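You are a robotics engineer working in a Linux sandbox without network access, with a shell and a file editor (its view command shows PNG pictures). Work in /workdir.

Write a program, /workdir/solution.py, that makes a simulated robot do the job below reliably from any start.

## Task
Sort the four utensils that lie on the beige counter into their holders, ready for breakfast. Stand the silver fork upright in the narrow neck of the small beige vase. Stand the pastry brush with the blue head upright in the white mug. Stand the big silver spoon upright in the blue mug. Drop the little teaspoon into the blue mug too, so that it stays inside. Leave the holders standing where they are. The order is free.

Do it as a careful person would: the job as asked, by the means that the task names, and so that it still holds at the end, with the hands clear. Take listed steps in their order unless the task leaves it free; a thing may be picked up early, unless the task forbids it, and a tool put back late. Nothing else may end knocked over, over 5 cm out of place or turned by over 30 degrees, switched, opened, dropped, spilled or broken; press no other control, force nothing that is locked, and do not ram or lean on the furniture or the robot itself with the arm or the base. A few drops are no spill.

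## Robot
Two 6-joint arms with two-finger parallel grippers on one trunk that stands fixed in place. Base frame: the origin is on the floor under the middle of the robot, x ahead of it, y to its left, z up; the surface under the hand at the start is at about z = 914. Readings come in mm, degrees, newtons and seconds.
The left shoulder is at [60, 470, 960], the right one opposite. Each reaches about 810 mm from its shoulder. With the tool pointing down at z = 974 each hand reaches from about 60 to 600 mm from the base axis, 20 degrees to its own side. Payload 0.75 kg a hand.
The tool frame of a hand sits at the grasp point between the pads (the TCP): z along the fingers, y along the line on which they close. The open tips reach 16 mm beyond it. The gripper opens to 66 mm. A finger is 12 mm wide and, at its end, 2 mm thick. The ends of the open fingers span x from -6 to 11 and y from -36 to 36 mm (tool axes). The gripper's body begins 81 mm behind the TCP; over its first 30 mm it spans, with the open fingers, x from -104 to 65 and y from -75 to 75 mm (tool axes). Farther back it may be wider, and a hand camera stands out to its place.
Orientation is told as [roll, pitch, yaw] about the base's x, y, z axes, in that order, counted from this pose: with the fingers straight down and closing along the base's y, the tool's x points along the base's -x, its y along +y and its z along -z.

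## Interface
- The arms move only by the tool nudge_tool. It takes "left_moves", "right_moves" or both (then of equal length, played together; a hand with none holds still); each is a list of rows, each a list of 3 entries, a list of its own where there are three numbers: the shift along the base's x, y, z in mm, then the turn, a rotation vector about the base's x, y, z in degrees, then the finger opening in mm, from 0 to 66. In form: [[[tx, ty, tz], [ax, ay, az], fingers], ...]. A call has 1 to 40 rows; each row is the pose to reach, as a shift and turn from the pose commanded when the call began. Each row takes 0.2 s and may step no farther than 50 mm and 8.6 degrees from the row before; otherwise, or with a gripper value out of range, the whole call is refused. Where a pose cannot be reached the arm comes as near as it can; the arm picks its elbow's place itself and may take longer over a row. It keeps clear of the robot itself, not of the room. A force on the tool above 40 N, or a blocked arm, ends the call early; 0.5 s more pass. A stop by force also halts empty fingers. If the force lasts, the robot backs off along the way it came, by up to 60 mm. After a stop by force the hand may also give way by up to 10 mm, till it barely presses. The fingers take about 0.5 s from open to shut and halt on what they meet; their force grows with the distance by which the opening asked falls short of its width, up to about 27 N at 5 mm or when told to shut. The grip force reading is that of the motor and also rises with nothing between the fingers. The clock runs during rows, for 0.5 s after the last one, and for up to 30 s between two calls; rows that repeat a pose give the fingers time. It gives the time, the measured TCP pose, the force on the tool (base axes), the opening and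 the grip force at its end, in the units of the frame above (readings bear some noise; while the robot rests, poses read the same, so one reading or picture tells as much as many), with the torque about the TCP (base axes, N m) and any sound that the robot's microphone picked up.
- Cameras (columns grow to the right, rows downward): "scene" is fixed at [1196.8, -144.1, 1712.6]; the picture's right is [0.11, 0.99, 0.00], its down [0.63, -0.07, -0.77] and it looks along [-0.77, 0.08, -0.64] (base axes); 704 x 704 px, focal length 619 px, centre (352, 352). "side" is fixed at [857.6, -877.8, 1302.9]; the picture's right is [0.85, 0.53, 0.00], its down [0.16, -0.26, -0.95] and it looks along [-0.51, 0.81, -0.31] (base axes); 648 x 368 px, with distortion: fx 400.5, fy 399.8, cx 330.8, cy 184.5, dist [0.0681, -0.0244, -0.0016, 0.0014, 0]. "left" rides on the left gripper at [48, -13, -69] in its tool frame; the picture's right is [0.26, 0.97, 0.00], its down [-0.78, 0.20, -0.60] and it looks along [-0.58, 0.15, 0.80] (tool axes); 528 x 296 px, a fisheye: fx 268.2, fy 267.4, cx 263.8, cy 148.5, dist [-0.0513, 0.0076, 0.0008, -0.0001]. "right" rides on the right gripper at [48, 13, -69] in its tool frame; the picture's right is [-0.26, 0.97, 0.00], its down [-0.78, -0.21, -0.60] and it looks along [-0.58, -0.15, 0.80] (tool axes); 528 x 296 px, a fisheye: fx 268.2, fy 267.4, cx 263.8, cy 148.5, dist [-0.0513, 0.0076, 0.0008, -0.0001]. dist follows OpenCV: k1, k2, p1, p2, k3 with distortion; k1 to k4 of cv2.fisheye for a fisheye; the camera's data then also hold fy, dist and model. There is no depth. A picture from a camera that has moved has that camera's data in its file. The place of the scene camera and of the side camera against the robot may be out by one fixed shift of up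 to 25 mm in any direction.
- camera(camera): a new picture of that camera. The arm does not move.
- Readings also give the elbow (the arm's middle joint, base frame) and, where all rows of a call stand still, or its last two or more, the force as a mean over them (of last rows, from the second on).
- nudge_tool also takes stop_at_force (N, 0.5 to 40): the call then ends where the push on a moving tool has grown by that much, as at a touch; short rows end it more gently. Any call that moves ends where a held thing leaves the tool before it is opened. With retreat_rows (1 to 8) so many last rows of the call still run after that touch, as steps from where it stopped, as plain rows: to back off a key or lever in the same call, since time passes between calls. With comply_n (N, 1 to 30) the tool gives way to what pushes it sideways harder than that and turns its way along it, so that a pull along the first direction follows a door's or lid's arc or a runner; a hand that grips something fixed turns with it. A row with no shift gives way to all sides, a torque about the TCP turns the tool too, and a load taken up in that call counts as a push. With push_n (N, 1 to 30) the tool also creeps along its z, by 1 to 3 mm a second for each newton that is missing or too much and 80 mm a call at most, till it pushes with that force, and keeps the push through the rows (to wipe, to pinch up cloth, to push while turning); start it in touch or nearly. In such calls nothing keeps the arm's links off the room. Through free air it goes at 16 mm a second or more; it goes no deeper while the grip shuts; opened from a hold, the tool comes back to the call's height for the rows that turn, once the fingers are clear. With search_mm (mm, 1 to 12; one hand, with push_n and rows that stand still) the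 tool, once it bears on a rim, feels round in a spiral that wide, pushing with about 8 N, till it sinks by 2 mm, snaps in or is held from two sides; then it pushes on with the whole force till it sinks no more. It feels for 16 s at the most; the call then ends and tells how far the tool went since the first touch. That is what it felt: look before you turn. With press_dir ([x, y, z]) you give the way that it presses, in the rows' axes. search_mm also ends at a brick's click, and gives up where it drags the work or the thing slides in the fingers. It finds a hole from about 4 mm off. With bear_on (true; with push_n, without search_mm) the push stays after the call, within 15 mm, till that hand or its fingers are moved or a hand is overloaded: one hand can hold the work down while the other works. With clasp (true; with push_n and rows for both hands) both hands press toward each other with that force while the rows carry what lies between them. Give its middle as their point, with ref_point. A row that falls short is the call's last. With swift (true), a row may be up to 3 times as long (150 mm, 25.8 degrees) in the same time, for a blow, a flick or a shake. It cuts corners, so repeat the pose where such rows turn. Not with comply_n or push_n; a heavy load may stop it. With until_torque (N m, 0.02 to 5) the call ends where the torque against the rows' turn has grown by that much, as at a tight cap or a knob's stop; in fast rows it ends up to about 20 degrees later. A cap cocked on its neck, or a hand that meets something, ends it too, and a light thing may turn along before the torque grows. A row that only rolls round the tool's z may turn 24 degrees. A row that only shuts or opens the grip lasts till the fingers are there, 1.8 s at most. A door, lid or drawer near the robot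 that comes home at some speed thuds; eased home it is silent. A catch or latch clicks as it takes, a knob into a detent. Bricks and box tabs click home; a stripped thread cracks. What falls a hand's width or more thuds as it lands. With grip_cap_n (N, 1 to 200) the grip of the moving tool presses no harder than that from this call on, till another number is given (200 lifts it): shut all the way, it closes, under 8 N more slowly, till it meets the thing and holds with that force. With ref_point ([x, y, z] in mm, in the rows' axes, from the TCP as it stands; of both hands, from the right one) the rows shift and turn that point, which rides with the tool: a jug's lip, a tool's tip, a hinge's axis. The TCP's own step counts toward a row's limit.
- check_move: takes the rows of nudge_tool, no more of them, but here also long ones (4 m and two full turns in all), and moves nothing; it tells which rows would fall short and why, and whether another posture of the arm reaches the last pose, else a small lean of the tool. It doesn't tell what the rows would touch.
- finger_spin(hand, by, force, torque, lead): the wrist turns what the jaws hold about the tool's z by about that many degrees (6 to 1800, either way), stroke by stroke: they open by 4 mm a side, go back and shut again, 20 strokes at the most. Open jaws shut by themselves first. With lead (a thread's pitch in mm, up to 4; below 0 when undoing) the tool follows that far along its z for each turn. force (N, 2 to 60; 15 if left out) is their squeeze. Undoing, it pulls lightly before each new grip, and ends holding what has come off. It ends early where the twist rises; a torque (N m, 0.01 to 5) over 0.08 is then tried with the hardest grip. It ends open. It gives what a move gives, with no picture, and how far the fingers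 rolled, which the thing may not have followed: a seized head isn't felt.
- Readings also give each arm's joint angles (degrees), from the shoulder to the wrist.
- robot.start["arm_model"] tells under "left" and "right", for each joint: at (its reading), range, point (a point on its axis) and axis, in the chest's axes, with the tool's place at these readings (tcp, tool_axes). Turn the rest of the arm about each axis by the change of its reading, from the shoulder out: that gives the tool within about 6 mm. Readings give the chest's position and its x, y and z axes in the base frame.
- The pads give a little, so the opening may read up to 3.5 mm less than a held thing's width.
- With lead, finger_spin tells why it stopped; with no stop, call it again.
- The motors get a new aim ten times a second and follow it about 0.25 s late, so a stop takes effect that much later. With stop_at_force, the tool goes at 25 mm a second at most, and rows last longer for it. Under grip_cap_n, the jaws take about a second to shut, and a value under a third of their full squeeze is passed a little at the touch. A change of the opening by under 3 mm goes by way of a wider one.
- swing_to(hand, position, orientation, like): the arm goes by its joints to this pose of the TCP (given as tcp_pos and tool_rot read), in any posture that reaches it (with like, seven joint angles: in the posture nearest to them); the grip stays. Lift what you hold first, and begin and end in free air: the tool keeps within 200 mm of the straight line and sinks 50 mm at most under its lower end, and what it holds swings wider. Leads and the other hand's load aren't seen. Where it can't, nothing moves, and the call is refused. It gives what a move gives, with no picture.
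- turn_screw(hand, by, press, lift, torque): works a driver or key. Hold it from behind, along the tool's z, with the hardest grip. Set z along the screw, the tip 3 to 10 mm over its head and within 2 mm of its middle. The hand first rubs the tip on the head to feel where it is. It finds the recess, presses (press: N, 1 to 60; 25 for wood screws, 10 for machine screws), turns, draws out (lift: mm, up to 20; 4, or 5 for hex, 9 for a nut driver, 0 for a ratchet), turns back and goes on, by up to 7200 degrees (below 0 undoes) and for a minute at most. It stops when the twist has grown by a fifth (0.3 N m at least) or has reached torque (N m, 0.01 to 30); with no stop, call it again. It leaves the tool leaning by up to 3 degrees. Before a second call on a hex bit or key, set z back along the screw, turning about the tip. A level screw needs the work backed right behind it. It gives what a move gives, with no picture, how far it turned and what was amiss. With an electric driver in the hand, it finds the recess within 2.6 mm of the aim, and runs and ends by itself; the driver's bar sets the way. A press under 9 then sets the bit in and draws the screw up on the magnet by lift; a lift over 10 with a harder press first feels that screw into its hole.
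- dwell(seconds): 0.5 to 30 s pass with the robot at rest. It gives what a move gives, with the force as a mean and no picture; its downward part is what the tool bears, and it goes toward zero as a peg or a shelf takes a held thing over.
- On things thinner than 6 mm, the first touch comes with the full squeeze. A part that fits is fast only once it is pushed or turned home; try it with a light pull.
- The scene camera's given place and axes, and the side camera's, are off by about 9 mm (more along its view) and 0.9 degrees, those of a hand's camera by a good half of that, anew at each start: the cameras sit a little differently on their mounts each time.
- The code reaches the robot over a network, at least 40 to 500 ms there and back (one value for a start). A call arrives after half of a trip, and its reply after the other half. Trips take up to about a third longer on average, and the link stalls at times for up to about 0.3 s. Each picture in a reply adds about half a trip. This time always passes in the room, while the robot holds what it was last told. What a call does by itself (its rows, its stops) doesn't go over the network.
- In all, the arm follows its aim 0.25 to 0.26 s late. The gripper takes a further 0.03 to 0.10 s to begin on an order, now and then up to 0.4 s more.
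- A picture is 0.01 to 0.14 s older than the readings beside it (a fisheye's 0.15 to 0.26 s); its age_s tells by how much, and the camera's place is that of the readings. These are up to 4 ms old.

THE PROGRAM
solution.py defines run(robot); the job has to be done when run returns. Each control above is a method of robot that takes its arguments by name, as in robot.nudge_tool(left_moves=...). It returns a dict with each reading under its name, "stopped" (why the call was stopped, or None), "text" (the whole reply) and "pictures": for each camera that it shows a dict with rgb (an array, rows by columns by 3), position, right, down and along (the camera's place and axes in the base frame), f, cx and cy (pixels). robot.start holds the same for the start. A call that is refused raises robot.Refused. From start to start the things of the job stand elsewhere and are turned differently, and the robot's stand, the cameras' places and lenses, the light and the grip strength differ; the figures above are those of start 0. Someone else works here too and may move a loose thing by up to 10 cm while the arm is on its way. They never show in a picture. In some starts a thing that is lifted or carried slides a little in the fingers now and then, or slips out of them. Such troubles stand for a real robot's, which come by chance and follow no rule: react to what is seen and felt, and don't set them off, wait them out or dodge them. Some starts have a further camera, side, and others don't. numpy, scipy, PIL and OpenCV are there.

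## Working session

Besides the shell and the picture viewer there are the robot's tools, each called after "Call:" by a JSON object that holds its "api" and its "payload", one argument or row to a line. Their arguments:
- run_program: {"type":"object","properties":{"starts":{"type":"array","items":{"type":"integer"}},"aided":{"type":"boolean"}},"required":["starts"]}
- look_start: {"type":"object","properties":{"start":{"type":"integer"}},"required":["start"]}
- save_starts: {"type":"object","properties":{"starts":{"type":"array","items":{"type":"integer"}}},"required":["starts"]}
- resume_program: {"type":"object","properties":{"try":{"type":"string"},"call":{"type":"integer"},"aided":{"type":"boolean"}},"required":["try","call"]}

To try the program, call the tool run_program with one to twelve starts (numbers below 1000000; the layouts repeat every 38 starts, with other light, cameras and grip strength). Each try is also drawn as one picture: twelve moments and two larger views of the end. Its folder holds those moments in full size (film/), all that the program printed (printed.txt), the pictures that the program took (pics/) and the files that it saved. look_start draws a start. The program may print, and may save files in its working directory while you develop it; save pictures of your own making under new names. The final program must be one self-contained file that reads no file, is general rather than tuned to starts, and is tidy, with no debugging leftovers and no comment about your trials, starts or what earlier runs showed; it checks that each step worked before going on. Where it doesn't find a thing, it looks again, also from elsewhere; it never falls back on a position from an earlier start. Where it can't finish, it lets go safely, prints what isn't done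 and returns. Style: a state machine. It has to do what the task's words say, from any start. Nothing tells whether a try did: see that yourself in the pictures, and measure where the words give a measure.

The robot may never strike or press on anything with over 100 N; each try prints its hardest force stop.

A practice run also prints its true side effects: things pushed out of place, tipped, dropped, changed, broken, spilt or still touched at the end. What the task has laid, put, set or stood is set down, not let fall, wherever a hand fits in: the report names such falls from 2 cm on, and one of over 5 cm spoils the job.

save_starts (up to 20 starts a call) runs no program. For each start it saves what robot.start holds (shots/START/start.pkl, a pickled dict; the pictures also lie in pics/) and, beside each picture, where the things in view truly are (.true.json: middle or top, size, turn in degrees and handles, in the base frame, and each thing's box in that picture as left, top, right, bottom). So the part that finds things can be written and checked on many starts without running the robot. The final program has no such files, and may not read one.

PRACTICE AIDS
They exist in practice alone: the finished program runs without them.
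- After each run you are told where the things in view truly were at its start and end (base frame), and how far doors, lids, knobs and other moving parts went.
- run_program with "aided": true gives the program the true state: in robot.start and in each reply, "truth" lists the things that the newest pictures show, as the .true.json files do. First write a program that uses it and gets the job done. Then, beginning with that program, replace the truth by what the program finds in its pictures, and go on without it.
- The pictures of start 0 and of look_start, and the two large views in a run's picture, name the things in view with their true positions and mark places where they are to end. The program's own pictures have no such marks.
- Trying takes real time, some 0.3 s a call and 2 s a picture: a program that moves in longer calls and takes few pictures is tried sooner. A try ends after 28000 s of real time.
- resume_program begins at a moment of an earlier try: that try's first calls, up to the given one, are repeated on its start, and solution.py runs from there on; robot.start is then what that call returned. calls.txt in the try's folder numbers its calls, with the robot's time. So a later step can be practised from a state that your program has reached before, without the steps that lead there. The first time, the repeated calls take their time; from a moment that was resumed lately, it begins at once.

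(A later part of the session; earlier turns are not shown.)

```bash
cd /workdir; cat src/g_job.py
```

```text
# ------------------------------------------------------------------- the job

SURVEY = np.array([[46, 30, 38, -59, 96, -147], [25, 28, 37, 45, 66, 78], [38, 11, 62, 10, 47, 131],
                   [-1, 9, 56, 41, 87, 94], [9, -14, 107, 60, 59, 117]], float)
MIRROR = np.array([-1, 1, 1, -1, 1, -1])
CLEAR_HOLDER, CLEAR_LYING, CLEAR_HELD, CLEAR_STANDING = 0.32, 0.44, 0.25, 0.3
FAMILIAR = 0.72  # a thing that is where it was expected need only be this part as clear
LEEWAY = 5.0  # a plan is kept while it oversteps its margins by less than this
MOST_VISITS, MOST_SEARCHES = 15, 4


class Job:
    """A state machine: each state is a method that returns the next state."""

    def __init__(self, robot):
        self.body, self.table = Body(robot), Table()
        self.name = self.hand = self.held = self.option = None
        self.visits, self.searches, self.misses, self.reviewed = Counter(), Counter(), 0, False
        self.stances = {name: all_stances(name)[:, 0] for name in UTENSILS}
        self.unseen, self.tumbled, self.abandoned = set(), set(), set()

    def run(self):
        state = self.survey
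        while state:
            self.visits[state.__name__, self.name] += 1
            if self.visits[state.__name__, self.name] > MOST_VISITS and state not in (self.choose, self.inspect, self.search):
                state = self.give_up
            try:
                state = state()
            except Halted as reason:
                print(f"Interrupted in {state.__name__}: {reason}")
                state = self.recover

    # ---- moving

    def obstacles(self, hand):
        other = [self.body.balls(OTHER[hand])]
        if self.held is not None and hand != self.hand:
            other.append(placed(self.body.tool(self.hand) @ self.held, UTENSILS[self.name].balls))
        return self.table.obstacles(robot=other)

    def travel(self, hand, goal):
        on_tool, edge = hand_balls(max(self.body.width(hand), self.body.arms[hand].opening)), 0.0
        if self.held is not None and hand == self.hand:
            on_tool, edge = np.concatenate([on_tool, placed(self.held, UTENSILS[self.name].balls)]), self.table.edge + 80
        for _ in range(3):
            way = plan_path(hand, self.body.joints(hand), goal, on_tool, self.obstacles(hand), edge)
            if way is not None:
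                return self.body.glide({hand: way})
        raise Halted("no clear way")

    def go_home(self, *hands):
        for hand in hands:
            if abs(self.body.joints(hand) - HOME).max() > 8:
                self.travel(hand, HOME)

    def look_at(self, hand, targets, dislike):
        """Bring a free hand's camera to where it sees the targets; False if there is no such place."""
        self.body.arms[hand].opening = WIDE
        camera = self.body.calibration.camera_on_tool(hand)
        goal = plan_look(hand, camera, targets, self.obstacles(hand), dislike)
        if goal is not None:
            self.travel(hand, goal)
        return goal is not None

    def look_from_side(self, hand, targets, across):
        """Bring a free hand's camera to where it sees the targets from a little above, and at a slant to a direction."""
        self.look_at(hand, targets, lambda outward, distance: ((distance - 250) / 150) ** 2
                     + ((abs(outward @ across) - 0.75) / 0.3) ** 2 + ((outward[:, 2] - 0.35) / 0.3) ** 2)

    # ---- seeing

    def around(self, place, reach, step):
        return Chart(step, (max(place[0] - reach, self.table.edge + 15), place[1] - reach), place[:2] + reach)

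    def whole_counter(self, step):
        return Chart(step, (self.table.edge + 15, -750.0), (930.0, 750.0))

    def place(self, name):
        """Where the utensil's holder stands."""
        return self.table.holders[UTENSILS[name].holder]

    def note_holder(self, name, place, views):
        """Record where a holder stands; True if that is news."""
        table, before = self.table, self.table.holders.get(name)
        table.holders[name] = place
        for utensil in table.standing:
            if UTENSILS[utensil].holder == name and before is not None:
                table.standing[utensil] = table.standing[utensil].shifted(place - before)
        moved = before is None or norm(place - before) > 12
        if moved and HOLDERS[name] is MUG:
            table.handles[name] = find_handle(views, place, table.solids())
        return moved

    def track_holders(self, views):
        """Bring the holders' places up to date; gives the names of those seen and of those that moved."""
        seen, moved = set(), set()
        for name, place in list(self.table.holders.items()):
            solids, least = self.table.solids(name), FAMILIAR * CLEAR_HOLDER
            found = fit_holder(name, views, place[:2], solids)
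            if found.quality < CLEAR_HOLDER and found.seen > 0.4:
                elsewhere = find_holder(name, views, self.around(place, 170, 2.0), solids)
                if elsewhere.quality > CLEAR_HOLDER and self.table.has_room(name, elsewhere.pose.p):
                    found = elsewhere
            if found.quality > least and found.seen > 0.4:
                seen.add(name)
                if self.note_holder(name, found.pose.p, views):
                    moved.add(name)
        return seen, moved

    def find_missing(self, views):
        table = self.table
        for name in HOLDERS:
            if name not in table.holders:
                found = find_holder(name, views, self.whole_counter(2.0), table.solids())
                if found.quality > CLEAR_HOLDER and table.has_room(name, found.pose.p):
                    self.note_holder(name, found.pose.p, views)
        names = [name for name in UTENSILS if name not in table.lying and (name not in table.standing or name in self.unseen)]
        if names:
            found = find_lying(names, views, self.whole_counter(3.0), table.solids(), table.lying, self.tumbled)
            for name in names:
                if found[name].quality > CLEAR_LYING and found[name].seen > 0.7:
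                    table.lying[name] = found[name].pose

    def see_lying(self, views):
        """Measure the utensil where it was last seen; tells how clearly it is there."""
        name, lying = self.name, self.table.lying[self.name]
        found = fit_lying(name, views, place_of(name, lying), self.table.solids(), nearest_rest(UTENSILS[name], lying.R))
        if found.quality > FAMILIAR * CLEAR_LYING:
            self.table.lying[self.name] = found.pose
        return found.quality

    def see_held(self, views):
        """Measure how the utensil sits in the fingers now; False if it isn't seen."""
        name, tool, favour = self.name, self.body.tool(self.hand), {0: 0.08}
        if (self.body.width(self.hand) < 1.4 * UTENSILS[name].thickness) == (abs(self.held.R[1, 1]) > 0.7):
            favour = {0: 0.0, -90: 0.0, 90: 0.0}
        if self.visits["grasp", name] > 1:
            favour[180] = 0.0
        place, solids = self.place(name), self.table.solids(UTENSILS[name].holder)
        fits = {roll: fit_held(name, views, tool, rolled(name, self.held, roll), place, solids) for roll in favour}
        found = fits[max(fits, key=lambda roll: fits[roll].quality + favour[roll])]
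        if found.quality > CLEAR_HELD:
            self.held = found.pose
        return found.quality > CLEAR_HELD

    def see_standing(self, name, views):
        """Note whether the utensil stands in its holder, unless the views don't tell."""
        solids = self.table.solids(name, UTENSILS[name].holder)
        found = fit_standing(name, views, self.place(name), solids, self.stances[name])
        if found.seen > 0.4 and found.quality > CLEAR_STANDING:
            self.table.standing[name], self.stances[name] = found.pose, found.values
            self.table.lying.pop(name, None)
            self.unseen.discard(name)
        elif found.seen > 0.4 and found.quality < FAMILIAR * CLEAR_STANDING:
            self.unseen.add(name)

    # ---- states

    def survey(self):
        """Look at the counter from several postures, which also calibrates arms and cameras."""
        body = self.body
        views = [body.view(camera, body.robot.start["pictures"][camera]) for camera in ("scene", *HANDS)]
        self.table.edge = counter_edge(views[0])
        body.calibration.set_reference(views.pop(0))
        for right, left in zip(SURVEY, np.roll(SURVEY, 2, 0) * MIRROR):
            body.glide({"right": right[None], "left": left[None]})
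            views += body.look(*HANDS)
        body.glide({hand: HOME[None] for hand in HANDS})
        views += body.look("scene")
        body.learn(views)
        self.table.edge = counter_edge(views[-1])
        self.find_missing(views)
        return self.choose

    def choose(self):
        """Look for what is missing, or take the next utensil that can be picked."""
        table, self.name = self.table, None
        left = [name for name in UTENSILS if name not in self.abandoned and (name not in table.standing or name in self.unseen)]
        missing = {shape.holder for shape in UTENSILS.values()} - set(table.holders) | set(left) - set(table.lying)
        if any(self.searches[name] < MOST_SEARCHES for name in missing):
            self.tumbled.update(name for name in missing if self.searches[name])
            self.searches.update(missing)
            return self.inspect if self.unseen else self.search
        for name in left:
            if name in table.lying and UTENSILS[name].holder in table.holders:
                pick = plan_pick(name, table.lying[name], table, whim=0.5 * max(0, self.visits["approach", name] - 1))
                if pick.cost < NEVER:
                    self.name, self.hand, self.option = name, pick.hand, pick.option
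                    return self.approach
        return self.report if self.reviewed else self.review

    def inspect(self):
        """Look from the side at each utensil that should stand in its holder but wasn't seen there."""
        self.go_home(*HANDS)
        for name, hand in itertools.product(sorted(self.unseen), HANDS):
            if name in self.unseen:
                shape, pose = UTENSILS[name], self.table.standing[name]
                self.look_from_side(hand, pose.apply(shape.spine(shape.length * np.array([0.75, 1.0]))), pose.R[:, 2])
                views = self.body.look("scene", hand)
                self.track_holders(views)
                self.see_standing(name, views)
                self.go_home(hand)
        return self.search if self.unseen else self.choose

    def search(self):
        """Look over the counter from new places for whatever isn't found."""
        self.go_home(*HANDS)
        views = self.body.look("scene")
        for hand in HANDS:
            for y in (40.0, 330.0):
                spot = on_counter(CHANCES.normal([520.0, y * SIDE[hand]], 50.0))
                if self.look_at(hand, spot[None], lambda outward, distance: abs(distance - 400) / 100 - 3 * outward[:, 2]):
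                    views += self.body.look(hand)
            self.go_home(hand)
        self.body.learn(views)
        self.track_holders(views)
        self.find_missing(views)
        return self.choose

    def take(self, hand, pose):
        """Note that the hand has shut on the utensil, which was at this pose; the pads centre it."""
        held = self.body.tool(hand).inverse() @ pose
        self.hand, self.held = hand, held.shifted(between_pads(self.name, held) * [0, -1, 0])

    def pick_pose(self):
        return pick_poses(self.name, self.table.lying[self.name], self.option[:, None])[0]

    def approach(self):
        """Hover over the utensil and make sure that it and the holders are still where they were."""
        body, table, name, hand = self.body, self.table, self.name, self.hand
        self.reviewed = False
        self.go_home(OTHER[hand])
        body.arms[hand].opening = AJAR
        self.travel(hand, inverse(hand, above(hand, self.pick_pose(), 80.0)))
        views = body.look("scene", hand)
        body.learn(views)
        _, moved = self.track_holders(views)
        before, quality = table.lying[name], self.see_lying(views)
        others = {other: pose for other, pose in table.lying.items() if other != name}
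        found = find_lying([name], views, self.around(place_of(name, before), 220, 3.0), table.solids(), others, self.tumbled)[name]
        if found.quality > max(CLEAR_LYING, quality + 0.05):
            table.lying[name] = found.pose
        elif quality < FAMILIAR * CLEAR_LYING:
            del table.lying[name]
            return self.choose
        cost = pick_costs(hand, name, table.lying[name], self.option[:, None], table.obstacles(name), LEEWAY)[1][0]
        if moved or cost >= NEVER or norm(table.lying[name].p - before.p) > 15:
            return self.choose
        return self.grasp

    def grasp(self):
        """Look once more from just above, go down astride the utensil, shut and lift."""
        body, table, name, hand = self.body, self.table, self.name, self.hand
        body.reach(hand, above(hand, self.pick_pose(), 28.0), 4.0, 2)
        views, planned = body.look("scene", hand), self.pick_pose()
        there, pose = self.see_lying(views) > FAMILIAR * CLEAR_LYING, self.pick_pose()
        if not there or norm(pose.p - planned.p) > 15 or self.track_holders(views[:1])[1]:
            body.reach(hand, above(hand, planned, 80.0), 10.0, 2)
            return self.approach
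        body.arms[hand].opening = 2 * float(UTENSILS[name].half_width(self.option[0])) + 20
        body.touch_down(hand, pose, 2.2 + abs(self.option[2]) / 8)
        body.grip(hand, 0.0)
        self.tumbled.add(name)
        if not body.holds(hand):
            body.grip(hand, AJAR)
            body.reach(hand, above(hand, pose, 80.0), 10.0, 2)
            return self.approach
        self.take(hand, table.lying.pop(name))
        table.standing.pop(name, None)
        self.unseen.discard(name)
        self.searches[name] = 0
        body.reach(hand, above(hand, pose, 30.0), 10.0, 1)
        body.reach(hand, above(hand, pose, 80.0), 10.0, 2)
        return self.route

    def route(self):
        """Decide how the utensil in the fingers gets to its holder."""
        name, hand = self.name, self.hand
        if not self.body.holds(hand):
            return self.recover
        if name in self.abandoned:
            return self.set_down
        stances = all_stances(name)
        cost = stand_costs(hand, name, self.table, self.held, stances)
        if cost.min() < NEVER:
            postures = inverse(hand, stand_poses(name, self.place(name), self.held, stances)[0])
            self.stances[name] = stances[:, np.argmin(cost + abs(postures - self.body.joints(hand)).sum(1) / 1500)]
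            return self.carry
        if self.held.inverse().p[0] < UTENSILS[name].neck - 38:
            return self.hand_over
        return self.set_down

    def hand_over(self):
        """Pass the utensil in the air to the other hand, which takes it by the neck."""
        body, name, giver, taker = self.body, self.name, self.hand, OTHER[self.hand]
        shape = UTENSILS[name]
        plan = plan_handover(giver, name, self.held, self.table, body.joints(giver))
        if plan is None:
            return self.set_down
        giving, grip = plan
        self.travel(giver, inverse(giver, giving))
        body.arms[taker].opening = AJAR

        def taking():
            return body.tool(giver) @ self.held @ grip.inverse()

        self.travel(taker, inverse(taker, withdrawn(taking(), 70.0)))
        for distance in (70.0, 30.0):
            body.reach(taker, withdrawn(taking(), distance), 4.0, 2)
            if not self.see_held(body.look("scene", taker)) or self.held.inverse().p[0] > shape.neck - 28:
                body.reach(taker, withdrawn(taking(), 70.0), 10.0, 1)
                return self.set_down
        for _ in range(3):
            body.reach(taker, taking(), 2.5, 3)
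            body.relax(taker)
            body.grip(taker, 0.0)
            if body.width(taker) < 2 * shape.half_width(shape.neck) + 2.0:
                break
            body.grip(taker, AJAR)
            self.held = self.held.shifted(-6 * self.held.R[:, 0])
        if not body.holds(taker):
            body.grip(taker, AJAR)
            body.reach(taker, withdrawn(taking(), 70.0), 10.0, 1)
            return self.set_down
        body.relax(giver)
        self.take(taker, body.tool(giver) @ self.held)
        body.grip(giver, AJAR)
        body.reach(giver, withdrawn(body.tool(giver), 70.0), 10.0, 1)
        self.go_home(giver)
        return self.route

    def set_down(self):
        """Lay the utensil on a free spot, to pick it anew."""
        body, name, hand = self.body, self.name, self.hand
        self.go_home(OTHER[hand])
        pose, lying = plan_set_down(hand, name, self.held, self.table)
        self.travel(hand, inverse(hand, above(hand, pose, 80.0)))
        body.touch_down(hand, pose)
        body.relax(hand)
        body.grip(hand, AJAR)
        self.table.lying[name], self.held = lying, None
        body.reach(hand, above(hand, pose, 80.0), 10.0, 2)
        return self.choose

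    def stand_pose(self, rise):
        """The tool's pose with the utensil's foot so far over the holder's floor."""
        return stand_poses(self.name, self.place(self.name), self.held, self.stances[self.name][:, None], rise)[0][0]

    def carry(self):
        """Bring the utensil upright over its holder."""
        name, hand = self.name, self.hand
        self.go_home(OTHER[hand])
        goals = [inverse(hand, self.stand_pose(hover_rise(name) + extra)) for extra in (45.0, 30.0, 15.0, 0.0)]
        self.travel(hand, next((goal for goal in goals if strain(goal) < NEVER), goals[-1]))
        return self.watch

    def watch(self):
        """Bring the other hand's camera to where it sees the utensil and the holder's mouth."""
        tool = self.body.tool(self.hand)
        foot = tool.point(self.held.p)
        self.look_from_side(OTHER[self.hand], np.array([foot - 50 * UP, foot, tool.p + 25 * UP]), tool.R[:, 1])
        return self.aim

    def sight_line_up(self):
        """Look at utensil and holder; True if both are seen."""
        views = self.body.look("scene", OTHER[self.hand])
        seen, _ = self.track_holders(views)
        return self.see_held(views) and UTENSILS[self.name].holder in seen

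    def off_line(self, rise):
        """How far the tool is beside or turned from where it should be, with the stance eased if need be."""
        changes = choices((0, -6, 6), (0, -2, 3), (0, -12, 12), (0,))
        stances = self.stances[self.name][:, None] + changes
        cost = stand_costs(self.hand, self.name, self.table, self.held, stances, LEEWAY) + 2 * (changes != 0).sum(0)
        if cost.min() >= NEVER:
            return NEVER
        self.stances[self.name] = stances[:, cost.argmin()]
        wanted, tool = self.stand_pose(rise), self.body.tool(self.hand)
        return max(norm((wanted.p - tool.p)[:2]), 1.5 * norm(turn_vector(wanted.R @ tool.R.T)))

    def aim(self):
        """Line the utensil's foot up with the holder's mouth."""
        body, top = self.body, hover_rise(self.name)
        if not body.holds(self.hand):
            return self.recover
        if not self.sight_line_up():
            self.misses += 1
            return self.watch if self.misses % 3 else self.set_down
        if self.off_line(top) > 45:
            return self.route
        body.reach(self.hand, self.stand_pose(top), 4.0, 3)
        return self.lower

    def lower(self):
        """Go down into the holder, and check on the way that the foot is inside."""
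        body, hand, top = self.body, self.hand, hover_rise(self.name)
        for rise, tolerance, check in ((top - 15, 3.0, True), (top - 17, 3.0, False), (top - 45, 4.0, False), (30.0, 3.0, True)):
            body.reach(hand, self.stand_pose(rise), tolerance, 3)
            if check and (not self.sight_line_up() and rise > 30 or self.off_line(rise) > 16):
                body.reach(hand, body.tool(hand).shifted((top - rise) * UP), 10.0, 2)
                return self.aim
        body.touch_down(hand, self.stand_pose(0.0))
        return self.release

    def release(self):
        """Let the utensil settle between barely parted fingers, then open them and back off."""
        body, name, hand = self.body, self.name, self.hand
        self.table.standing[name], self.held = leaning(name, self.place(name), self.stances[name]), None
        self.unseen.add(name)
        body.relax(hand)
        body.grip(hand, body.width(hand) + 6.0)
        body.grip(hand, AJAR)
        body.reach(hand, backed_off(body.tool(hand), 50.0), 10.0, 2)
        return self.verify

    def verify(self):
        """See that the utensil stands in its holder."""
        views = self.body.look("scene", *HANDS)
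        self.track_holders(views)
        self.see_standing(self.name, views)
        return self.choose

    def foot_over_holder(self):
        """How high the held utensil's foot is over its holder's rim; infinite if it is beside the holder."""
        holder = HOLDERS[UTENSILS[self.name].holder]
        foot = self.body.tool(self.hand).point(self.held.p) - self.place(self.name)
        return foot[2] - holder.height if norm(foot[:2]) < holder.radius else np.inf

    def recover(self):
        """After a stop or a slip: get clear, and go on with the utensil if it is still in the fingers."""
        body = self.body
        if self.held is not None:
            body.grip(self.hand, 0.0)
            height = self.foot_over_holder()
            if not body.holds(self.hand):
                if height < 80:
                    return self.release
                self.held = None
            elif height < 15:
                body.reach(self.hand, body.tool(self.hand).shifted((20 - height) * UP), 10.0, 2)
        for hand in HANDS:
            if self.held is None or hand != self.hand:
                body.grip(hand, AJAR)
            tool = body.tool(hand)
            if headroom(placed(tool, hand_balls(AJAR))) < 60:
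                body.reach(hand, above(hand, tool, 60.0), 15.0, 1)
        if self.held is not None:
            return self.route
        return self.choose if self.table.holders else self.survey

    def give_up(self):
        """Leave what has failed too often; a utensil in the fingers is laid on the counter."""
        if self.name is None or self.name in self.abandoned:
            return self.report
        self.abandoned.add(self.name)
        self.visits.clear()
        return self.choose if self.held is None else self.set_down

    def review(self):
        """With both hands clear, see that everything still stands in its holder."""
        self.go_home(*HANDS)
        views = self.body.look("scene", *HANDS)
        self.track_holders(views)
        for name in self.table.standing:
            self.see_standing(name, views)
        self.reviewed = True
        return self.choose

    def report(self):
        for name, shape in UTENSILS.items():
            if name not in self.table.standing or name in self.unseen:
                print(f"Not done: the {name} is not seen in the {shape.holder}.")


def run(robot):
    Job(robot).run()
```

```bash
cd /workdir; cat src/e_plan.py src/f_body.py
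```

```text
# ------------------------------------------------------------------ planning

LOWEST = np.array([-100.0, -60.0, 26.0, -166.0, 17.0, -166.0])
HIGHEST = np.array([100.0, 66.0, 150.0, 166.0, 118.0, 166.0])
HOME = np.array([0.0, -19.0, 91.0, 0.0, 108.0, 0.0])
WIDE, AJAR = 66.0, 46.0
NEVER = 1e6
CHANCES = np.random.default_rng(0)


class Halted(Exception):
    """A move could not be made, or ended early."""


@dataclass
class Table:
    """What is known of the things on the counter."""
    edge: float = 0.0
    holders: dict = field(default_factory=dict)
    handles: dict = field(default_factory=dict)
    lying: dict = field(default_factory=dict)
    standing: dict = field(default_factory=dict)

    def solids(self, *but):
        """Convex pieces that make up the holders and what stands in them."""
        solids = [place + np.r_[HOLDERS[name].body, HOLDERS[name].rim[0]]
                  for name, place in self.holders.items() if name not in but]
        for name, pose in self.standing.items():
            skin = UTENSILS[name].skin
            solids += [pose.apply(skin[abs(skin[:, 0] - middle) < 32])
                       for middle in np.arange(80, UTENSILS[name].length + 15, 45) if name not in but]
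        return solids

    def has_room(self, name, place):
        """Whether a holder could stand there, beside the others."""
        return all(norm(place - self.holders[other]) > HOLDERS[name].radius + HOLDERS[other].radius - 8
                   for other in self.holders if other != name)

    def obstacles(self, but=None, robot=()):
        posts = [(0.0, 0.0, 40.0, 2000.0)] + [(*place[:2], radius, COUNTER + top) for name, place in self.holders.items()
                                              for radius, top in HOLDERS[name].posts]
        balls = [placed(Pose(self.holders[name], about(2, yaw)), HANDLE) for name, yaw in self.handles.items()]
        balls += [placed(pose, UTENSILS[name].balls)
                  for name, pose in [*self.lying.items(), *self.standing.items()] if name != but]
        return Obstacles(np.array(posts), np.concatenate(balls + list(robot) + [[[0.0, 0.0, 0.0, 0.0]]]))


@dataclass
class Obstacles:
    posts: np.ndarray
    balls: np.ndarray

    def gap(self, balls):
        """The least distance from a set of balls (or a stack of sets) to an obstacle."""
        flat, gaps = balls.reshape(-1, 4), []
        for some in np.array_split(flat, 1 + len(flat) // 5000):
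            aside = cdist(some[:, :2], self.posts[:, :2]) - self.posts[:, 2]
            over = some[:, 2:3] - self.posts[:, 3]
            to_posts = np.hypot(np.maximum(aside, 0), np.maximum(over, 0)) + np.minimum(np.maximum(aside, over), 0)
            to_balls = cdist(some[:, :3], self.balls[:, :3]) - self.balls[:, 3]
            gaps.append(np.c_[to_posts, to_balls].min(1) - some[:, 3])
        return np.concatenate(gaps).reshape(balls.shape[:-1]).min(-1)


def headroom(balls):
    return (balls[..., 2] - balls[..., 3]).min(-1) - COUNTER


def lack(amount, wanted, least):
    """A cost that is 0 down to the wanted amount, 1 at the least and forbidding below it."""
    return np.where(amount < least, NEVER, np.clip((wanted - amount) / (wanted - least), 0, None) ** 2)


def strain(q, leeway=0.0):
    """The cost of postures near the joints' limits, the full stretch or the wrist's singularity."""
    return lack(np.minimum(q - LOWEST, HIGHEST - q).min(-1), 16.0, -leeway)


def posture_cost(hand, pose, on_tool, obstacles, wanted=25.0, least=6.0, leeway=0.0):
    """Joint angles for a stack of tool poses, and what they cost in strain and closeness."""
    q = inverse(hand, pose)
    cost = strain(q, leeway)
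    usable = cost < NEVER
    if usable.any():
        balls = np.concatenate([placed(pose[usable], on_tool), arm_balls(hand, q[usable])], -2)
        cost[usable] += 3 * lack(obstacles.gap(balls), wanted, least - leeway)
        cost[usable] += lack(headroom(balls[:, 2 * len(FINGER):]), 20.0, 5.0)
    return q, cost


def slanted(tilt, roll, facing):
    """A tool's axes in a utensil's: pointing at its face, tilted toward its foot, rolled about its length."""
    return about(0, roll) @ about(1, tilt) @ about(2, facing) @ TOOL_DOWN


def pick_poses(name, lying, options):
    """Tool poses with the fingertips on the counter, shut on the utensil."""
    shape, (station, tilt, roll, facing) = UTENSILS[name], options
    R = about(2, bearing(lying.R[:, 0])) @ slanted(tilt, roll, facing)
    spine = lying.apply(shape.spine(station))
    x, y, z = np.moveaxis(R[..., 2, :], -1, 0)
    height = 16.3 * -z + np.maximum(6.2 * x, -10.3 * x) + (shape.half_width(station) + 2) * abs(y)
    return Pose(spine + R[..., 2] * ((COUNTER + height - spine[..., 2]) / z)[..., None], R)


def above(hand, pose, height):
    """The pose raised from the counter and, higher up, drawn a little toward the shoulder."""
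    return pose.shifted(height * UP + 0.25 * max(0.0, height - 30) * unit((SHOULDER[hand] - pose.p) * [1, 1, 0]))


def pick_costs(hand, name, lying, options, obstacles, leeway=0.0):
    poses, (station, tilt, roll, _) = pick_poses(name, lying, options), options
    cost = np.max([posture_cost(hand, above(hand, poses, height), hand_balls(AJAR), obstacles, 22.0, 4.0, leeway)[1]
                   for height in (0.0, 30.0, 80.0)], axis=0)
    raised_finger = 2 * UTENSILS[name].half_width(station) * sind(roll)
    return poses, cost + (roll / 12) ** 2 + (raised_finger / 3.5) ** 2 + (tilt / 50) ** 4


def descending(name, place, stances, rise):
    """Poses of the utensil on its way into the holder, where it comes nearer to the wall as it goes down."""
    bore = HOLDERS[UTENSILS[name].holder].bore
    return leaning(name, place, stances, 1.5 + min(rise / (2.4 * bore), 1.0) * (3.5 + bore / 4), rise)


def stand_poses(name, place, held, stances, rise=0.0):
    """Tool poses that stand the utensil as it is held, and how much higher than asked the rim keeps the fingers."""
    holder, tool = HOLDERS[UTENSILS[name].holder], descending(name, place, stances, rise) @ held.inverse().spread()
    drop = np.maximum(COUNTER + holder.height + 21 - tool.p[..., 2], 0)
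    return tool.shifted(drop[..., None] * UP), drop


def hover_rise(name):
    holder = HOLDERS[UTENSILS[name].holder]
    return holder.height - holder.floor + 22.0


def withdrawn(pose, distance):
    return pose.shifted(-distance * pose.R[..., 2])


def backed_off(pose, distance):
    return pose.shifted(distance * (0.2 * UP - unit(pose.R[..., 2] * [1, 1, 0.6])))


def all_stances(name):
    return np.array([(azimuth, *stance) for azimuth in range(0, 360, 10) for stance in UTENSILS[name].stances], float).T


def stand_costs(hand, name, table, held, stances, leeway=0.0):
    """What each stance costs, for one way of holding the utensil or for a stack of them."""
    place, obstacles, top = table.holders[UTENSILS[name].holder], table.obstacles(name), hover_rise(name)
    poses, drop = stand_poses(name, place, held, stances)
    flat = Pose(poses.p.reshape(-1, 3), poses.R.reshape(-1, 3, 3))
    stages = (flat, flat.shifted(top / 2 * UP), flat.shifted(top * UP), backed_off(flat, 50.0))
    cost = np.max([posture_cost(hand, stage, hand_balls(AJAR), obstacles, 22.0, 5.0, leeway)[1] for stage in stages], 0)
    own = np.concatenate([placed(descending(name, place, stances, rise), UTENSILS[name].balls) for rise in (0, 30, 60)], 1)
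    crowding = np.clip(1 - Obstacles(obstacles.posts[:1], obstacles.balls).gap(own) / 14, 0, 2) ** 2
    falling = lack(-drop, 0.0, (-40.0 if name == "teaspoon" else -13.0) - leeway)
    return cost.reshape(drop.shape) + stances[3] + crowding + falling


def least_stand_costs(hand, name, table, held):
    return stand_costs(hand, name, table, held, all_stances(name)).min(-1)


def neck_grips(name):
    """Ways to take a utensil in the air by its neck, as poses of the utensil in the tool's axes."""
    tilt, roll, facing = choices((0, 10, 20, 30, 40), (0, 180), (0, 180))
    shape = UTENSILS[name]
    return Pose(np.tile(shape.spine(shape.neck), (len(tilt), 1)), slanted(tilt, roll, facing)).inverse()


def passing_costs(giver, name, table, held):
    """What it costs the other hand to take the utensil by each of the neck grips, and to stand it."""
    grips, balls, palm = neck_grips(name), hand_balls(AJAR), 2 * len(FINGER)
    taking = placed(held.spread() @ grips.inverse(), balls)[..., None, :, :]
    gaps = norm(balls[:, None, :3] - taking[..., :3]) - balls[:, None, 3] - taking[..., 3]
    closeness = lack(gaps.min((-1, -2)), 35.0, 12.0) + lack(gaps[..., palm:, palm:].min((-1, -2)), 130.0, 50.0)
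    return least_stand_costs(OTHER[giver], name, table, grips) + 2 * closeness


@dataclass
class Pick:
    cost: float
    hand: str
    option: np.ndarray


def plan_pick(name, lying, table, detours=True, whim=0.0):
    """The best way to pick: so that the hand can stand the utensil, else hand it over, else lay it elsewhere.

    With some whim, it is one of the nearly best ways.
    """
    neck, length, obstacles = UTENSILS[name].neck, UTENSILS[name].length, table.obstacles(name)
    tilts, rolls = (0, -10, 10, -20, 20, -30, 30, -40, 40), (0, -7, 7, -13, 13, -20, 20)
    routes = [((neck - 12, neck - 6, neck), tilts, rolls, lambda hand, held: least_stand_costs(hand, name, table, held)),
              ((neck - 58, neck - 50), tilts, rolls, lambda hand, held: 4 + passing_costs(hand, name, table, held).min(-1)),
              (np.linspace(15, length - 15, 10), (*tilts, -52, 52), (*rolls, -30, 30), lambda hand, held: 12.0)]
    best = Pick(NEVER, "", np.zeros(4))
    for *ranges, onward in routes if detours else routes[:1]:
        options = choices(*ranges, (0, 180))
        for hand in HANDS:
            poses, cost = pick_costs(hand, name, lying, options, obstacles)
            cost += abs(neck - options[0]) / 60 + CHANCES.uniform(0, whim, len(cost))
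            few = np.argsort(cost)[:min(80, (cost < best.cost).sum())]
            if len(few):
                total = cost[few] + onward(hand, poses[few].inverse() @ lying)
                if total.min() < best.cost:
                    best = Pick(total.min(), hand, options[:, few[total.argmin()]])
        if best.cost < 4:
            break
    return best


def plan_set_down(hand, name, held, table):
    """A tool pose that lays the utensil on a free spot, if possible one from which it can be stood; and how it lies."""
    shape, obstacles, count = UTENSILS[name], table.obstacles(name), 4000
    places = CHANCES.uniform([table.edge + 110, -550, -180], [720, 550, 180], (count, 3))
    level = frame(-np.cross(np.cross(held.R[:, 0], UP), held.R[:, 0]), held.R[:, 0]).T
    postures = np.concatenate([about(1, [-40, -20, 0, 0, 0, 20, 40]) @ level, TOOL_DOWN[None]])
    R = about(2, places[:, 2]) @ CHANCES.choice(postures, count)
    places[:, 2] = bearing(R @ held.R[:, 0])
    lying = lying_at(shape, nearest_rest(shape, level @ held.R))(places)
    middle = held.point(shape.spine(shape.length / 2))
    tool = Pose(on_counter(places[:, :2]) - R @ middle, R)
    lowest = np.minimum(headroom(placed(tool, hand_balls(10.0))), (tool @ held).apply(shape.skin)[..., 2].min(1) - COUNTER)
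    tool = tool.shifted((1 - lowest[:, None]) * UP)
    cost = lack(obstacles.gap(placed(lying, shape.balls)), 70.0, 20.0) + (lowest / 15) ** 2
    cost += np.max([posture_cost(hand, above(hand, tool, height), hand_balls(AJAR), obstacles)[1] for height in (0, 80)], 0)
    few = [k for k in np.argsort(cost)[:12] if cost[k] < NEVER]
    if not few:
        raise Halted("there is no free spot")
    best = min(few, key=lambda k: cost[k] + min(8.0, plan_pick(name, lying[k], table, False).cost))
    return tool[best], lying[best]


def plan_handover(giver, name, held, table, now):
    """Where the giver presents the utensil, and how the other hand is to hold it."""
    taker, obstacles, count = OTHER[giver], table.obstacles(name), 60000
    grips, onward = neck_grips(name), passing_costs(giver, name, table, held)
    if onward.min() >= NEVER:
        return None
    which = CHANCES.choice(np.flatnonzero(onward < NEVER), count)
    giving = Pose(CHANCES.uniform([table.edge + 90, -200, 1080], [620, 200, 1250], (count, 3)),
                  Rotation.random(count, random_state=CHANCES).as_matrix())
    taking = giving @ held @ grips[which].inverse()
    cost = onward[which] + strain(inverse(giver, giving)) + strain(inverse(taker, taking))
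    cost += (giving.p[:, 2] - 1080) / 300 + lack(giving.p[:, 0] - table.edge, 200.0, 60.0)
    cost += abs(inverse(giver, giving) - now).sum(1) / 600
    few = np.argsort(cost)[:600]
    giving, taking, cost = giving[few], taking[few], cost[few]
    carried = np.concatenate([hand_balls(AJAR), placed(held, UTENSILS[name].balls)])
    for back in (0.0, 70.0):
        cost += posture_cost(giver, withdrawn(giving, back), carried, obstacles, 70.0, 35.0)[1]
        cost += posture_cost(taker, withdrawn(taking, back), hand_balls(AJAR), obstacles, 70.0, 35.0)[1]
    best = cost.argmin()
    return (giving[best], grips[which[few[best]]]) if cost[best] < NEVER else None


def plan_look(hand, camera_on_tool, targets, obstacles, dislike):
    """Joint angles from which the hand's camera sees the targets; dislike(direction, distance) rates viewpoints."""
    count, middle = 3000, targets.mean(0)
    azimuth, elevation, distance, roll = CHANCES.uniform([-180, 12, 200, -25], [180, 85, 520, 25], (count, 4)).T
    outward = cosd(elevation)[:, None] * heading(azimuth) + sind(elevation)[:, None] * UP
    axes = frame(-outward, heading(azimuth + 90)) @ about(2, roll + 180 * (np.arange(count) % 2))
    camera = Pose(middle + distance[:, None] * outward, axes)
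    tool = camera @ camera_on_tool.inverse()
    cost = dislike(outward, distance) + strain(inverse(hand, tool))
    few = np.argsort(cost)[:300]
    q, closeness = posture_cost(hand, tool[few], hand_balls(WIDE), obstacles, 80.0, 40.0)
    cost = cost[few] + closeness + lack(headroom(placed(tool[few], hand_balls(WIDE))), 90.0, 50.0)
    for target in targets:
        line = target + unit(camera.p[few] - target)[:, None] * np.linspace(50, distance[few], 20).T[..., None]
        cost += 1.5 * (obstacles.gap(np.concatenate([line, np.zeros_like(line[..., :1])], -1)) < 3)
    return q[cost.argmin()] if cost.min() < NEVER else None


def plan_path(hand, start, goal, on_tool, obstacles, edge):
    """Joint angles to pass through on a clear way; None if there is none.

    It prefers the hand to be beyond x = edge, and higher than the holders, since those may be moved unseen.
    """
    ends = np.array([start, goal])
    tools = forward(hand, ends)
    inward = unit((SHOULDER[hand] - tools.p) * [1, 1, 0])
    nodes = [ends] + [inverse(hand, tools.shifted(up * UP + back * inward))
                      for up in (0, 50, 110, 180) for back in (0, 60, 150) if up or back]
    scatter = CHANCES.normal([0, -15, 0, 0, 0, 0], [12, 15, 20, 20, 20, 20], (40, 6))
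    nodes = np.concatenate(nodes + [start + CHANCES.uniform(0, 1, (40, 1)) * (goal - start) + scatter])
    nodes = nodes[(strain(nodes) < NEVER) | (np.arange(len(nodes)) < 2)]

    def gaps_and_heights(q):
        balls = robot_balls(hand, q, on_tool)
        return np.minimum(obstacles.gap(balls), headroom(balls)), headroom(balls[:, :len(on_tool)])

    def trouble(a, b):
        q = np.linspace(a, b, 8 + int(abs(b - a) @ [0.5, 0.5, 0.4, 0.15, 0.2, 0.1]))
        places, (gaps, heights) = forward(hand, q).p, gaps_and_heights(q)
        allowed = (end_gaps - 2 + 0.3 * cdist(places, tools.p)).min(1)
        if (gaps < np.minimum(allowed - 12, 10)).any():
            return NEVER
        wanted_heights = np.minimum((end_heights + 0.5 * cdist(places, tools.p)).min(1), MUG.height + 15)
        shortfalls = [25 * (np.minimum(allowed, 45) - gaps), 4 * (wanted_heights - heights), 2 * (edge - places[:, 0])]
        return np.maximum(shortfalls, 0).max(1).sum()

    (end_gaps, end_heights), tried = gaps_and_heights(ends), set()
    lengths = 25 + norm((nodes[:, None] - nodes) * [3, 3, 2, 1, 1, 0.7])
    while True:
        total, before = dijkstra(lengths, indices=0, return_predecessors=True)
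        if total[1] >= NEVER:
            return None
        way = [1]
        while way[0]:
            way.insert(0, before[way[0]])
        untried = [leg for leg in zip(way, way[1:]) if leg not in tried]
        if not untried:
            return nodes[way[1:]]
        for a, b in untried:
            lengths[a, b] = lengths[b, a] = lengths[a, b] + trouble(nodes[a], nodes[b])
            tried |= {(a, b), (b, a)}


# -------------------------------------------------------------------- motion

# Each joint sags by its load and sticks by its friction: (per metre of lever, fixed), in degrees.
SAG = np.array([[0.0, 1.2, 0.0, 4.0, 2.5, 0.0], [0.0, 0.0, 0.35, 0.0, 0.0, 0.0]])
FRICTION = np.array([[0.0, 0.5, 0.0, 1.8, 0.0, 0.0], [0.15, 0.47, 0.4, 0.1, 0.2, 0.17]])
MOST_TRIM = 1.3
SHOULDER_STIFFNESS = 1.9e5  # N mm per radian


def lag(hand, q, sense):
    """How far the soft joints rest from their command, after a move in the given sense."""
    elbow, wrist, forearm = arm_joints(hand, q)
    hand_lever = 110 * forward(hand, q).R[..., 2]
    weight = np.cross(hand_lever, -UP)
    levers = np.zeros(q.shape)
    levers[..., 1] = ((elbow + 2 * wrist + hand_lever - 3 * SHOULDER[hand]) * heading(q[..., 0])).sum(-1)
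    levers[..., 3] = (weight * forearm[..., 0]).sum(-1)
    levers[..., 4] = (weight * (forearm @ about(0, q[..., 3]))[..., 1]).sum(-1)
    levers /= 1000
    return SAG[0] * levers + SAG[1] - sense * (FRICTION[0] * abs(levers) + FRICTION[1])


def row_sizes(poses, step, angle):
    """The steps between poses, in units of the longest that is allowed."""
    turned = norm(turn_vector(poses.R[1:] @ np.swapaxes(poses.R[:-1], -1, -2)))
    return np.maximum(norm(np.diff(poses.p, axis=0)) / step, turned / angle)


class Arm:
    """One arm's command, and what is known of how its joints follow it."""

    def __init__(self, hand, reading):
        self.hand, self.opening, self.full_squeeze = hand, WIDE, np.inf
        self.reset(reading)

    def reset(self, reading):
        self.q = inverse(self.hand, read_pose(reading, self.hand))
        self.sense, self.trim, self.glides = np.zeros(6), np.zeros(6), 0
        self.command = forward(self.hand, self.q - lag(self.hand, self.q, 0.0))

    def rows(self, aims, step):
        """Commands that take the joints through the aims, slowly at the ends of each leg."""
        here, rows = self.q, [inverse(self.hand, self.command)]
        for aim in aims:
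            need = max(20 * row_sizes(forward(self.hand, np.linspace(here, aim, 21)), step, 7.0).max(),
                       abs(aim - here).max() / 9)
            count = int(need) + (3 if need > 1 else 1)
            speed = np.minimum(np.minimum(np.arange(count), np.arange(count)[::-1]) + 1, 3)
            q = here + (np.cumsum(speed) / speed.sum())[:, None] * (aim - here)
            self.sense = np.where(abs(aim - here) > 0.15, np.sign(aim - here), self.sense)
            rows.extend(q - lag(self.hand, q, self.sense) - self.trim)
            here = aim
        counts = row_sizes(forward(self.hand, np.array(rows)), 42.0, 7.8).astype(int) + 1
        return np.concatenate([np.linspace(a, b, count + 1)[1:] for a, b, count in zip(rows, rows[1:], counts)])

    def surprise(self):
        return self.q - inverse(self.hand, self.command) - lag(self.hand, self.q, self.sense)

    def learn_trim(self):
        self.trim = np.where(self.sense != 0, np.clip(self.surprise(), -MOST_TRIM, MOST_TRIM), self.trim)

    def learn_command(self):
        """The command is known only by reckoning; a long move in free air shows where it really is."""
        self.glides += 1
        self.command = forward(self.hand, inverse(self.hand, self.command) + max(0.8 / self.glides, 0.15) * self.surprise())
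        self.learn_trim()


class Body:
    """The robot's arms and cameras, with all poses corrected by the calibration."""

    def __init__(self, robot):
        self.robot, self.reading = robot, robot.start
        self.calibration = Calibration(robot.start)
        self.arms = {hand: Arm(hand, robot.start) for hand in HANDS}

    def joints(self, hand):
        return self.arms[hand].q + self.calibration.offsets(hand)

    def tool(self, hand):
        return forward(hand, self.joints(hand))

    def width(self, hand):
        return self.reading[f"{hand}_grip_width"]

    def squeeze(self, hand):
        return self.reading[f"{hand}_grip_force"]

    def holds(self, hand):
        """A thing that lies flat between the pads shows only in the grip's force."""
        arm = self.arms[hand]
        return arm.opening == 0 and (self.width(hand) > 0.8 or self.squeeze(hand) > 0.86 * arm.full_squeeze)

    def balls(self, hand):
        return robot_balls(hand, self.joints(hand), hand_balls(self.width(hand)))

    def view(self, camera, picture):
        view = View(camera, picture)
        view.robot = np.concatenate([self.balls(hand) for hand in HANDS if hand != camera])
        if camera in HANDS:
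            view.joints = inverse(camera, view.stated @ self.calibration.mount[camera].inverse())
        view.pose = self.calibration.camera_pose(view)
        return view

    def look(self, *cameras):
        return [self.view(camera, self.robot.camera(camera=camera)["pictures"][camera]) for camera in cameras]

    def learn(self, views):
        """Improve the calibration by these views, and bring their poses up to date."""
        for view in views:
            if view.name in HANDS:
                self.calibration.learn(view)
        for view in views:
            view.pose = self.calibration.camera_pose(view)

    def play(self, rows):
        """Send each arm through its rows of commanded joint angles, and let it come to rest."""
        arms = [self.arms[hand] for hand in rows]
        count, done = max(map(len, rows.values())) + 2, 0
        poses = {hand: forward(hand, q[np.minimum(np.arange(count), len(q) - 1)]) for hand, q in rows.items()}
        while done < count:
            turns = {arm.hand: turn_vector(poses[arm.hand].R[done:done + 40] @ arm.command.R.T) for arm in arms}
            length = min(int(np.argmax(np.r_[norm(turned) > 165, True])) for turned in turns.values())
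            moves = {f"{arm.hand}_moves": [[(p - arm.command.p).tolist(), turned.tolist(), arm.opening] for p, turned
                                           in zip(poses[arm.hand].p[done:], turns[arm.hand][:length])] for arm in arms}
            try:
                self.reading = self.robot.nudge_tool(**moves)
            except self.robot.Refused as refusal:
                raise Halted(f"refused: {refusal}")
            done += length
            for hand, arm in self.arms.items():
                arm.q = inverse(hand, read_pose(self.reading, hand))
                arm.command = poses[hand][done - 1] if hand in rows else arm.command
            if self.reading["stopped"] or any(norm(forward(arm.hand, arm.q).p - arm.command.p) > 80 for arm in arms):
                for arm in arms:
                    arm.reset(self.reading)
                    if "left the tool" in str(self.reading["stopped"]):
                        arm.full_squeeze = np.inf
                raise Halted(self.reading["stopped"] or "the arm fell short")

    def glide(self, ways):
        """Move through free air, each hand by way of its list of joint angles."""
        far = [hand for hand, way in ways.items() if abs(way[-1] - self.joints(hand)).max() > 20]
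        for hand in far:
            self.arms[hand].trim = np.zeros(6)
        self.play({hand: self.arms[hand].rows(way - self.calibration.offsets(hand), 34.0) for hand, way in ways.items()})
        for hand in far:
            self.arms[hand].learn_command()

    def nudge(self, hand, pose):
        """A short, slow move that may end in touch with something."""
        q = inverse(hand, pose)
        if (np.maximum(LOWEST - q, q - HIGHEST) > 9).any() or norm(forward(hand, q).p - pose.p) > 1:
            raise Halted("a pose is out of reach")
        if abs(q - self.joints(hand)).max() > 42:
            raise Halted("a short move would swing the arm")
        self.play({hand: self.arms[hand].rows([q - self.calibration.offsets(hand)], 12.0)})

    def reach(self, hand, pose, tolerance, tries):
        """A short move in free air, repeated till the tool is within the tolerance (a degree counts as a mm)."""
        for _ in range(tries):
            tool = self.tool(hand)
            if norm(tool.p - pose.p) + norm(turn_vector(tool.R @ pose.R.T)) < tolerance:
                break
            self.nudge(hand, pose)
            self.arms[hand].learn_trim()

    def touch_down(self, hand, pose, press=0.0):
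        """Come down on a pose by the shoulder alone, while friction keeps the other joints on aim; press in newtons."""
        arm, lever = self.arms[hand], norm((pose.p - SHOULDER[hand])[:2])
        per_mm = np.array([0.0, -np.degrees(1 / lever), 0.0, 0.0, 0.0, 0.0])
        self.reach(hand, forward(hand, inverse(hand, pose) + 14 * per_mm), 2.5, 3)
        for height in (5.0, -2.0 - press * lever ** 2 / SHOULDER_STIFFNESS):
            arm.sense = np.zeros(6)
            self.play({hand: arm.rows([arm.q + (pose.p[2] + height - self.tool(hand).p[2]) * per_mm], 12.0)})
            if height > 0:
                arm.learn_trim()

    def relax(self, hand):
        """Stop pressing on anything."""
        arm = self.arms[hand]
        arm.sense = np.zeros(6)
        self.play({hand: arm.rows([arm.q], 12.0)})

    def grip(self, hand, opening):
        arm = self.arms[hand]
        arm.opening = opening
        self.play({hand: np.tile(inverse(hand, arm.command), (2, 1))})
        if self.width(hand) > 0.8:
            arm.full_squeeze = np.inf if opening else self.squeeze(hand)
```

```bash
cd /workdir; cat tmp/show.sh; bash tmp/show.sh 011_start165 120 172
```

```text
#!/bin/bash
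# show.sh run from to
python - "$@" <<'P'
import sys,re
run=sys.argv[1]; a=int(sys.argv[2]) if len(sys.argv)>2 else 0; b=int(sys.argv[3]) if len(sys.argv)>3 else 9999
n=0
import os
f=f'/workdir/runs/{run}/debug.txt'
for l in open(f if os.path.exists(f) else f'/workdir/runs/{run}/printed.txt'):
    m=re.match(r'\s*\[(\d+)\]',l)
    if m: n=int(m.group(1))
    if a<=n<=b:
        l=l.rstrip().replace('np.float64','').replace('.0,',',').replace('.0]',']')
        if 'holders {' in l and 'MOVED' not in l:
            u=l.split('unseen')[1].strip()
            if not u: continue
            l='   [%d] unseen %s'%(n,u)
        l=re.sub(r' +',' ',l); l=re.sub(r' real=\d+ cpu=\d+','',l)
        print(l[:200])
P
 [121] standing brush [300. 7. 0.] q=0.53 seen=1.8 lean 9 az -53 | vs truth dc [-1.8 4.3 -1.3] z [ 919.9 1124. ]/[920, 1125] tilt 101 yaw -59.0 (81,-53)
[121] t=318 CHOOSE brush right [307.2 9. 13.8]
 plan spoon Pick(cost=(5.2766003951905684), hand='left', option=array([ 80., -10., 0., 0.]))
[121] t=318 APPROACH spoon left [ 80. -10. 0. 0.]
 [122] glide r vias 0 to [ 0. -19. 91. 0. 108. 0.] err [-1. -0.7 -1.1]
 [123] glide l vias 1 to [-23. 35. 47. -2. 88. 11.] err [1.6 1.1 0.2]
 calib ties 20
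 [125] lying q=0.64 | vs truth dc [-3.7 2. 0.6] z [915.5 931.8]/[914, 932] tilt 0 yaw 146.0 (0,-34)
 [125] found spoon q=0.64 seen=1.8 at [593.3 238.1 -34. ] up 1 | vs truth dc [-3.6 2.1 0.6] z [915.5 931.8]/[914, 932] tilt 0 yaw 146.0 (0,-34)
[125] t=335 GRASP spoon left [ 80. -10. 0. 0.]
 [126] reach l [581. 246.2 959.8] err [ 0.4 2.1 -0.1] 0.4 F [3.6, -1.9, 6.5] w 46.0
 [128] lying q=0.56 | vs truth dc [-4.5 3. 0.6] z [915.5 931.8]/[914, 932] tilt 0 yaw 146.0 (0,-34)
 [130] reach l [580.7 247. 945.8] err [-0.5 1.2 -0. ] 0.4 F [28.2, -11.1, 2.4] w 25.0
 [132] reach l [580.2 247.2 931.8] err [0.3 0.2 0.2] 0.5 F [-5, 3.1, 6.4] w 25.0
 [133] grip l 0 -> 3.2/33.1 F [-1.6, 0.2, 8.8] z 931.8
 [134] reach l [580.2 247.2 961.8] err [ 0.3 -1.8 -3.9] 0.1 F [-24, 9.8, -5.7] w 3.2
 [135] reach l [ 568.8 252.1 1011.8] err [ 0.7 -0.4 -0.6] 0.3 F [1.1, -1.4, -9.2] w 3.7
[135] t=356 ROUTE spoon left [ 0. 14. 0. 0.]
[135] t=356 HAND_OVER spoon left [ 0. 14. 0. 0.]
 [136] glide l vias 1 to [-14. 19. 88. -99. 101. -51.] err [-0.3 0.1 0.2]
 [137] glide r vias 1 to [ 58. 22. 62. 12. 28. -38.] err [ 0.4 -0.9 0.5]
 [137] reach r [ 392.4 92.3 1166.2] err [ 0.9 -0.7 1.9] 0.3 F [-11.3, -18.1, -7.4] w 45.4
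 [139] held q=0.52 seen=1.4 foot moved [-17.8 -2.6 52.5] tcp-in-utensil [83. 0.7 19.2] w=3.7 | vs truth dc [-3.2 -2.1 1.5] z [1079. 1252.4]/[1070, 1259] tilt 77 yaw -163.0 (-64,17)
Interrupted in hand_over: a short move would swing the arm
[139] t=371 RECOVER spoon left [ 0. 14. 0. 0.]
 [140] grip l 0 -> 3.7/33.1 F [-5.5, 2.3, 1.5] z 1177.0
 [141] grip r 46 -> 45.4/0.0 F [-13.4, -18.1, -9.7] z 1169.0
[141] t=376 ROUTE spoon left [ 0. 14. 0. 0.]
[141] t=376 HAND_OVER spoon left [ 0. 14. 0. 0.]
 [142] glide l vias 0 to [ -27. 13. 101. -123. 80. -152.] err [ 2.1 -0.2 -3.2]
 [143] glide r vias 1 to [ 66. 11. 71. -15. 30. 99.] err [ 1.1 -0. -0.9]
 [143] reach r [ 328. 63.4 1218.9] err [ 2. 0.2 -1.3] 0.2 F [-4.9, -12.8, -7.7] w 45.4
 [145] held q=0.53 seen=1.7 foot moved [ 1.4 3.1 -1.9] tcp-in-utensil [83.2 1.5 17.5] w=3.7 | vs truth dc [-2. -1.8 0.6] z [1184.2 1220. ]/[1163, 1229] tilt 112 yaw -30.0 (-8,151)
 [146] reach r [ 349.4 96.6 1206.7] err [-0.8 0.2 -0.1] 0.2 F [-11.1, -21.2, -14.4] w 45.4
 [148] held q=0.56 seen=1.7 foot moved [-0.3 2.4 -0.3] tcp-in-utensil [83.2 1.7 15.4] w=3.7 | vs truth dc [-1.7 0.2 -0.7] z [1183.2 1219.5]/[1164, 1230] tilt 112 yaw -30.0 (-9,150)
Interrupted in hand_over: a pose is out of reach
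[148] t=392 RECOVER spoon left [ 0. 14. 0. 0.]
 [149] grip l 0 -> 3.7/33.0 F [8.4, -3.5, -4.3] z 1196.7
 [150] grip r 46 -> 45.4/0.1 F [-7.2, -14.4, -7.7] z 1207.4
[150] t=398 ROUTE spoon left [ 0. 14. 0. 0.]
[150] t=398 HAND_OVER spoon left [ 0. 14. 0. 0.]
 [151] glide l vias 0 to [ -43. 15. 102. -148. 54. -151.] err [5.3 8.1 7.8]
 [152] glide r vias 1 to [45. 24. 33. 29. 83. 75.] err [-0.8 -0.4 -1.7]
 [153] reach r [ 371.1 -29.6 1221.3] err [ 0.5 1.8 -2.4] 0.4 F [18.8, 17, 15.3] w 45.8
 [155] held q=0.39 seen=1.3 foot moved [ 11.3 -1.5 -55.3] tcp-in-utensil [76.3 1.6 10.1] w=0.0 | vs truth dc [-6.8 -1.7 -3.9] z [1113.6 1222.9]/[1119, 1226] tilt 151 yaw 24.0 (31,-161)
 [155] held q=0.39 seen=1.2 foot moved [ 2.8 0.5 -53.1] tcp-in-utensil [81.4 3.2 17. ] w=0.0 | vs truth dc [ -6. -0.8 -10.4] z [1106.1 1215.9]/[1119, 1226] tilt 151 yaw 24.0 (39,-158)
 [155] held q=0.45 seen=1.5 foot moved [ -2.1 -5.5 -42.9] tcp-in-utensil [78. -0.5 10.8] w=0.0 | vs truth dc [-5.4 -0.3 -4.1] z [1121.8 1217.8]/[1119, 1226] tilt 151 yaw 24.0 (26,-156)
Interrupted in hand_over: a pose is out of reach
[155] t=406 RECOVER spoon left [ 0. 14. 0. 0.]
 [156] grip l 0 -> 0.0/30.9 F [-0.8, 1.4, 3.2] z 1158.7
 [157] grip r 46 -> 45.8/0.1 F [11.6, 11.2, 8.2] z 1219.4
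[157] t=415 ROUTE spoon left [ 0. 14. 0. 0.]
[157] t=415 HAND_OVER spoon left [ 0. 14. 0. 0.]
 [160] glide l vias 1 to [ -29. 11. 94. -100. 53. 144.] err [-1.4 -1. -2.3]
 [161] glide r vias 1 to [ 77. 19. 78. -98. 60. 108.] err [-0.2 0.4 -0.4]
 [161] reach r [ 347.8 34.5 1197.9] err [-1. 0.8 -1.1] 0.2 F [-3.2, -16, -3.9] w 45.8
 [163] held q=0.73 seen=1.5 foot moved [2.3 2. 3.8] tcp-in-utensil [79.5 1.4 13.6] w=0.0 | vs truth dc [-4.4 0.3 -2. ] z [1102.7 1248.5]/[1098, 1255] tilt 131 yaw 27.0 (46,-152)
 [164] reach r [ 388.6 49.4 1201.8] err [-0.1 0.3 -0.6] 0.2 F [-7.3, -22.2, -6.9] w 45.8
 [166] held q=0.79 seen=1.6 foot moved [-2. 5.4 1.3] tcp-in-utensil [78.4 1.2 17. ] w=0.0 | vs truth dc [-2.6 -0. 1. ] z [1107.4 1250. ]/[1098, 1255] tilt 131 yaw 27.0 (45,-153)
 [167] reach r [ 419.1 54.5 1204.9] err [ 0.2 -0.1 0.4] 0.4 F [-8.9, -22.7, -7.4] w 45.8
 [169] grip r 0 -> 6.3/32.8 F [5.7, 15.7, 5.1] z 1205.7
 [171] grip l 46 -> 46.5/0.1 F [0.4, 0.2, -1] z 1161.7
 [172] reach l [ 434.1 141.6 1163.1] err [ 0.8 -0.8 -2.2] 0.4 F [15.4, -7.2, 0.7] w 46.5
```

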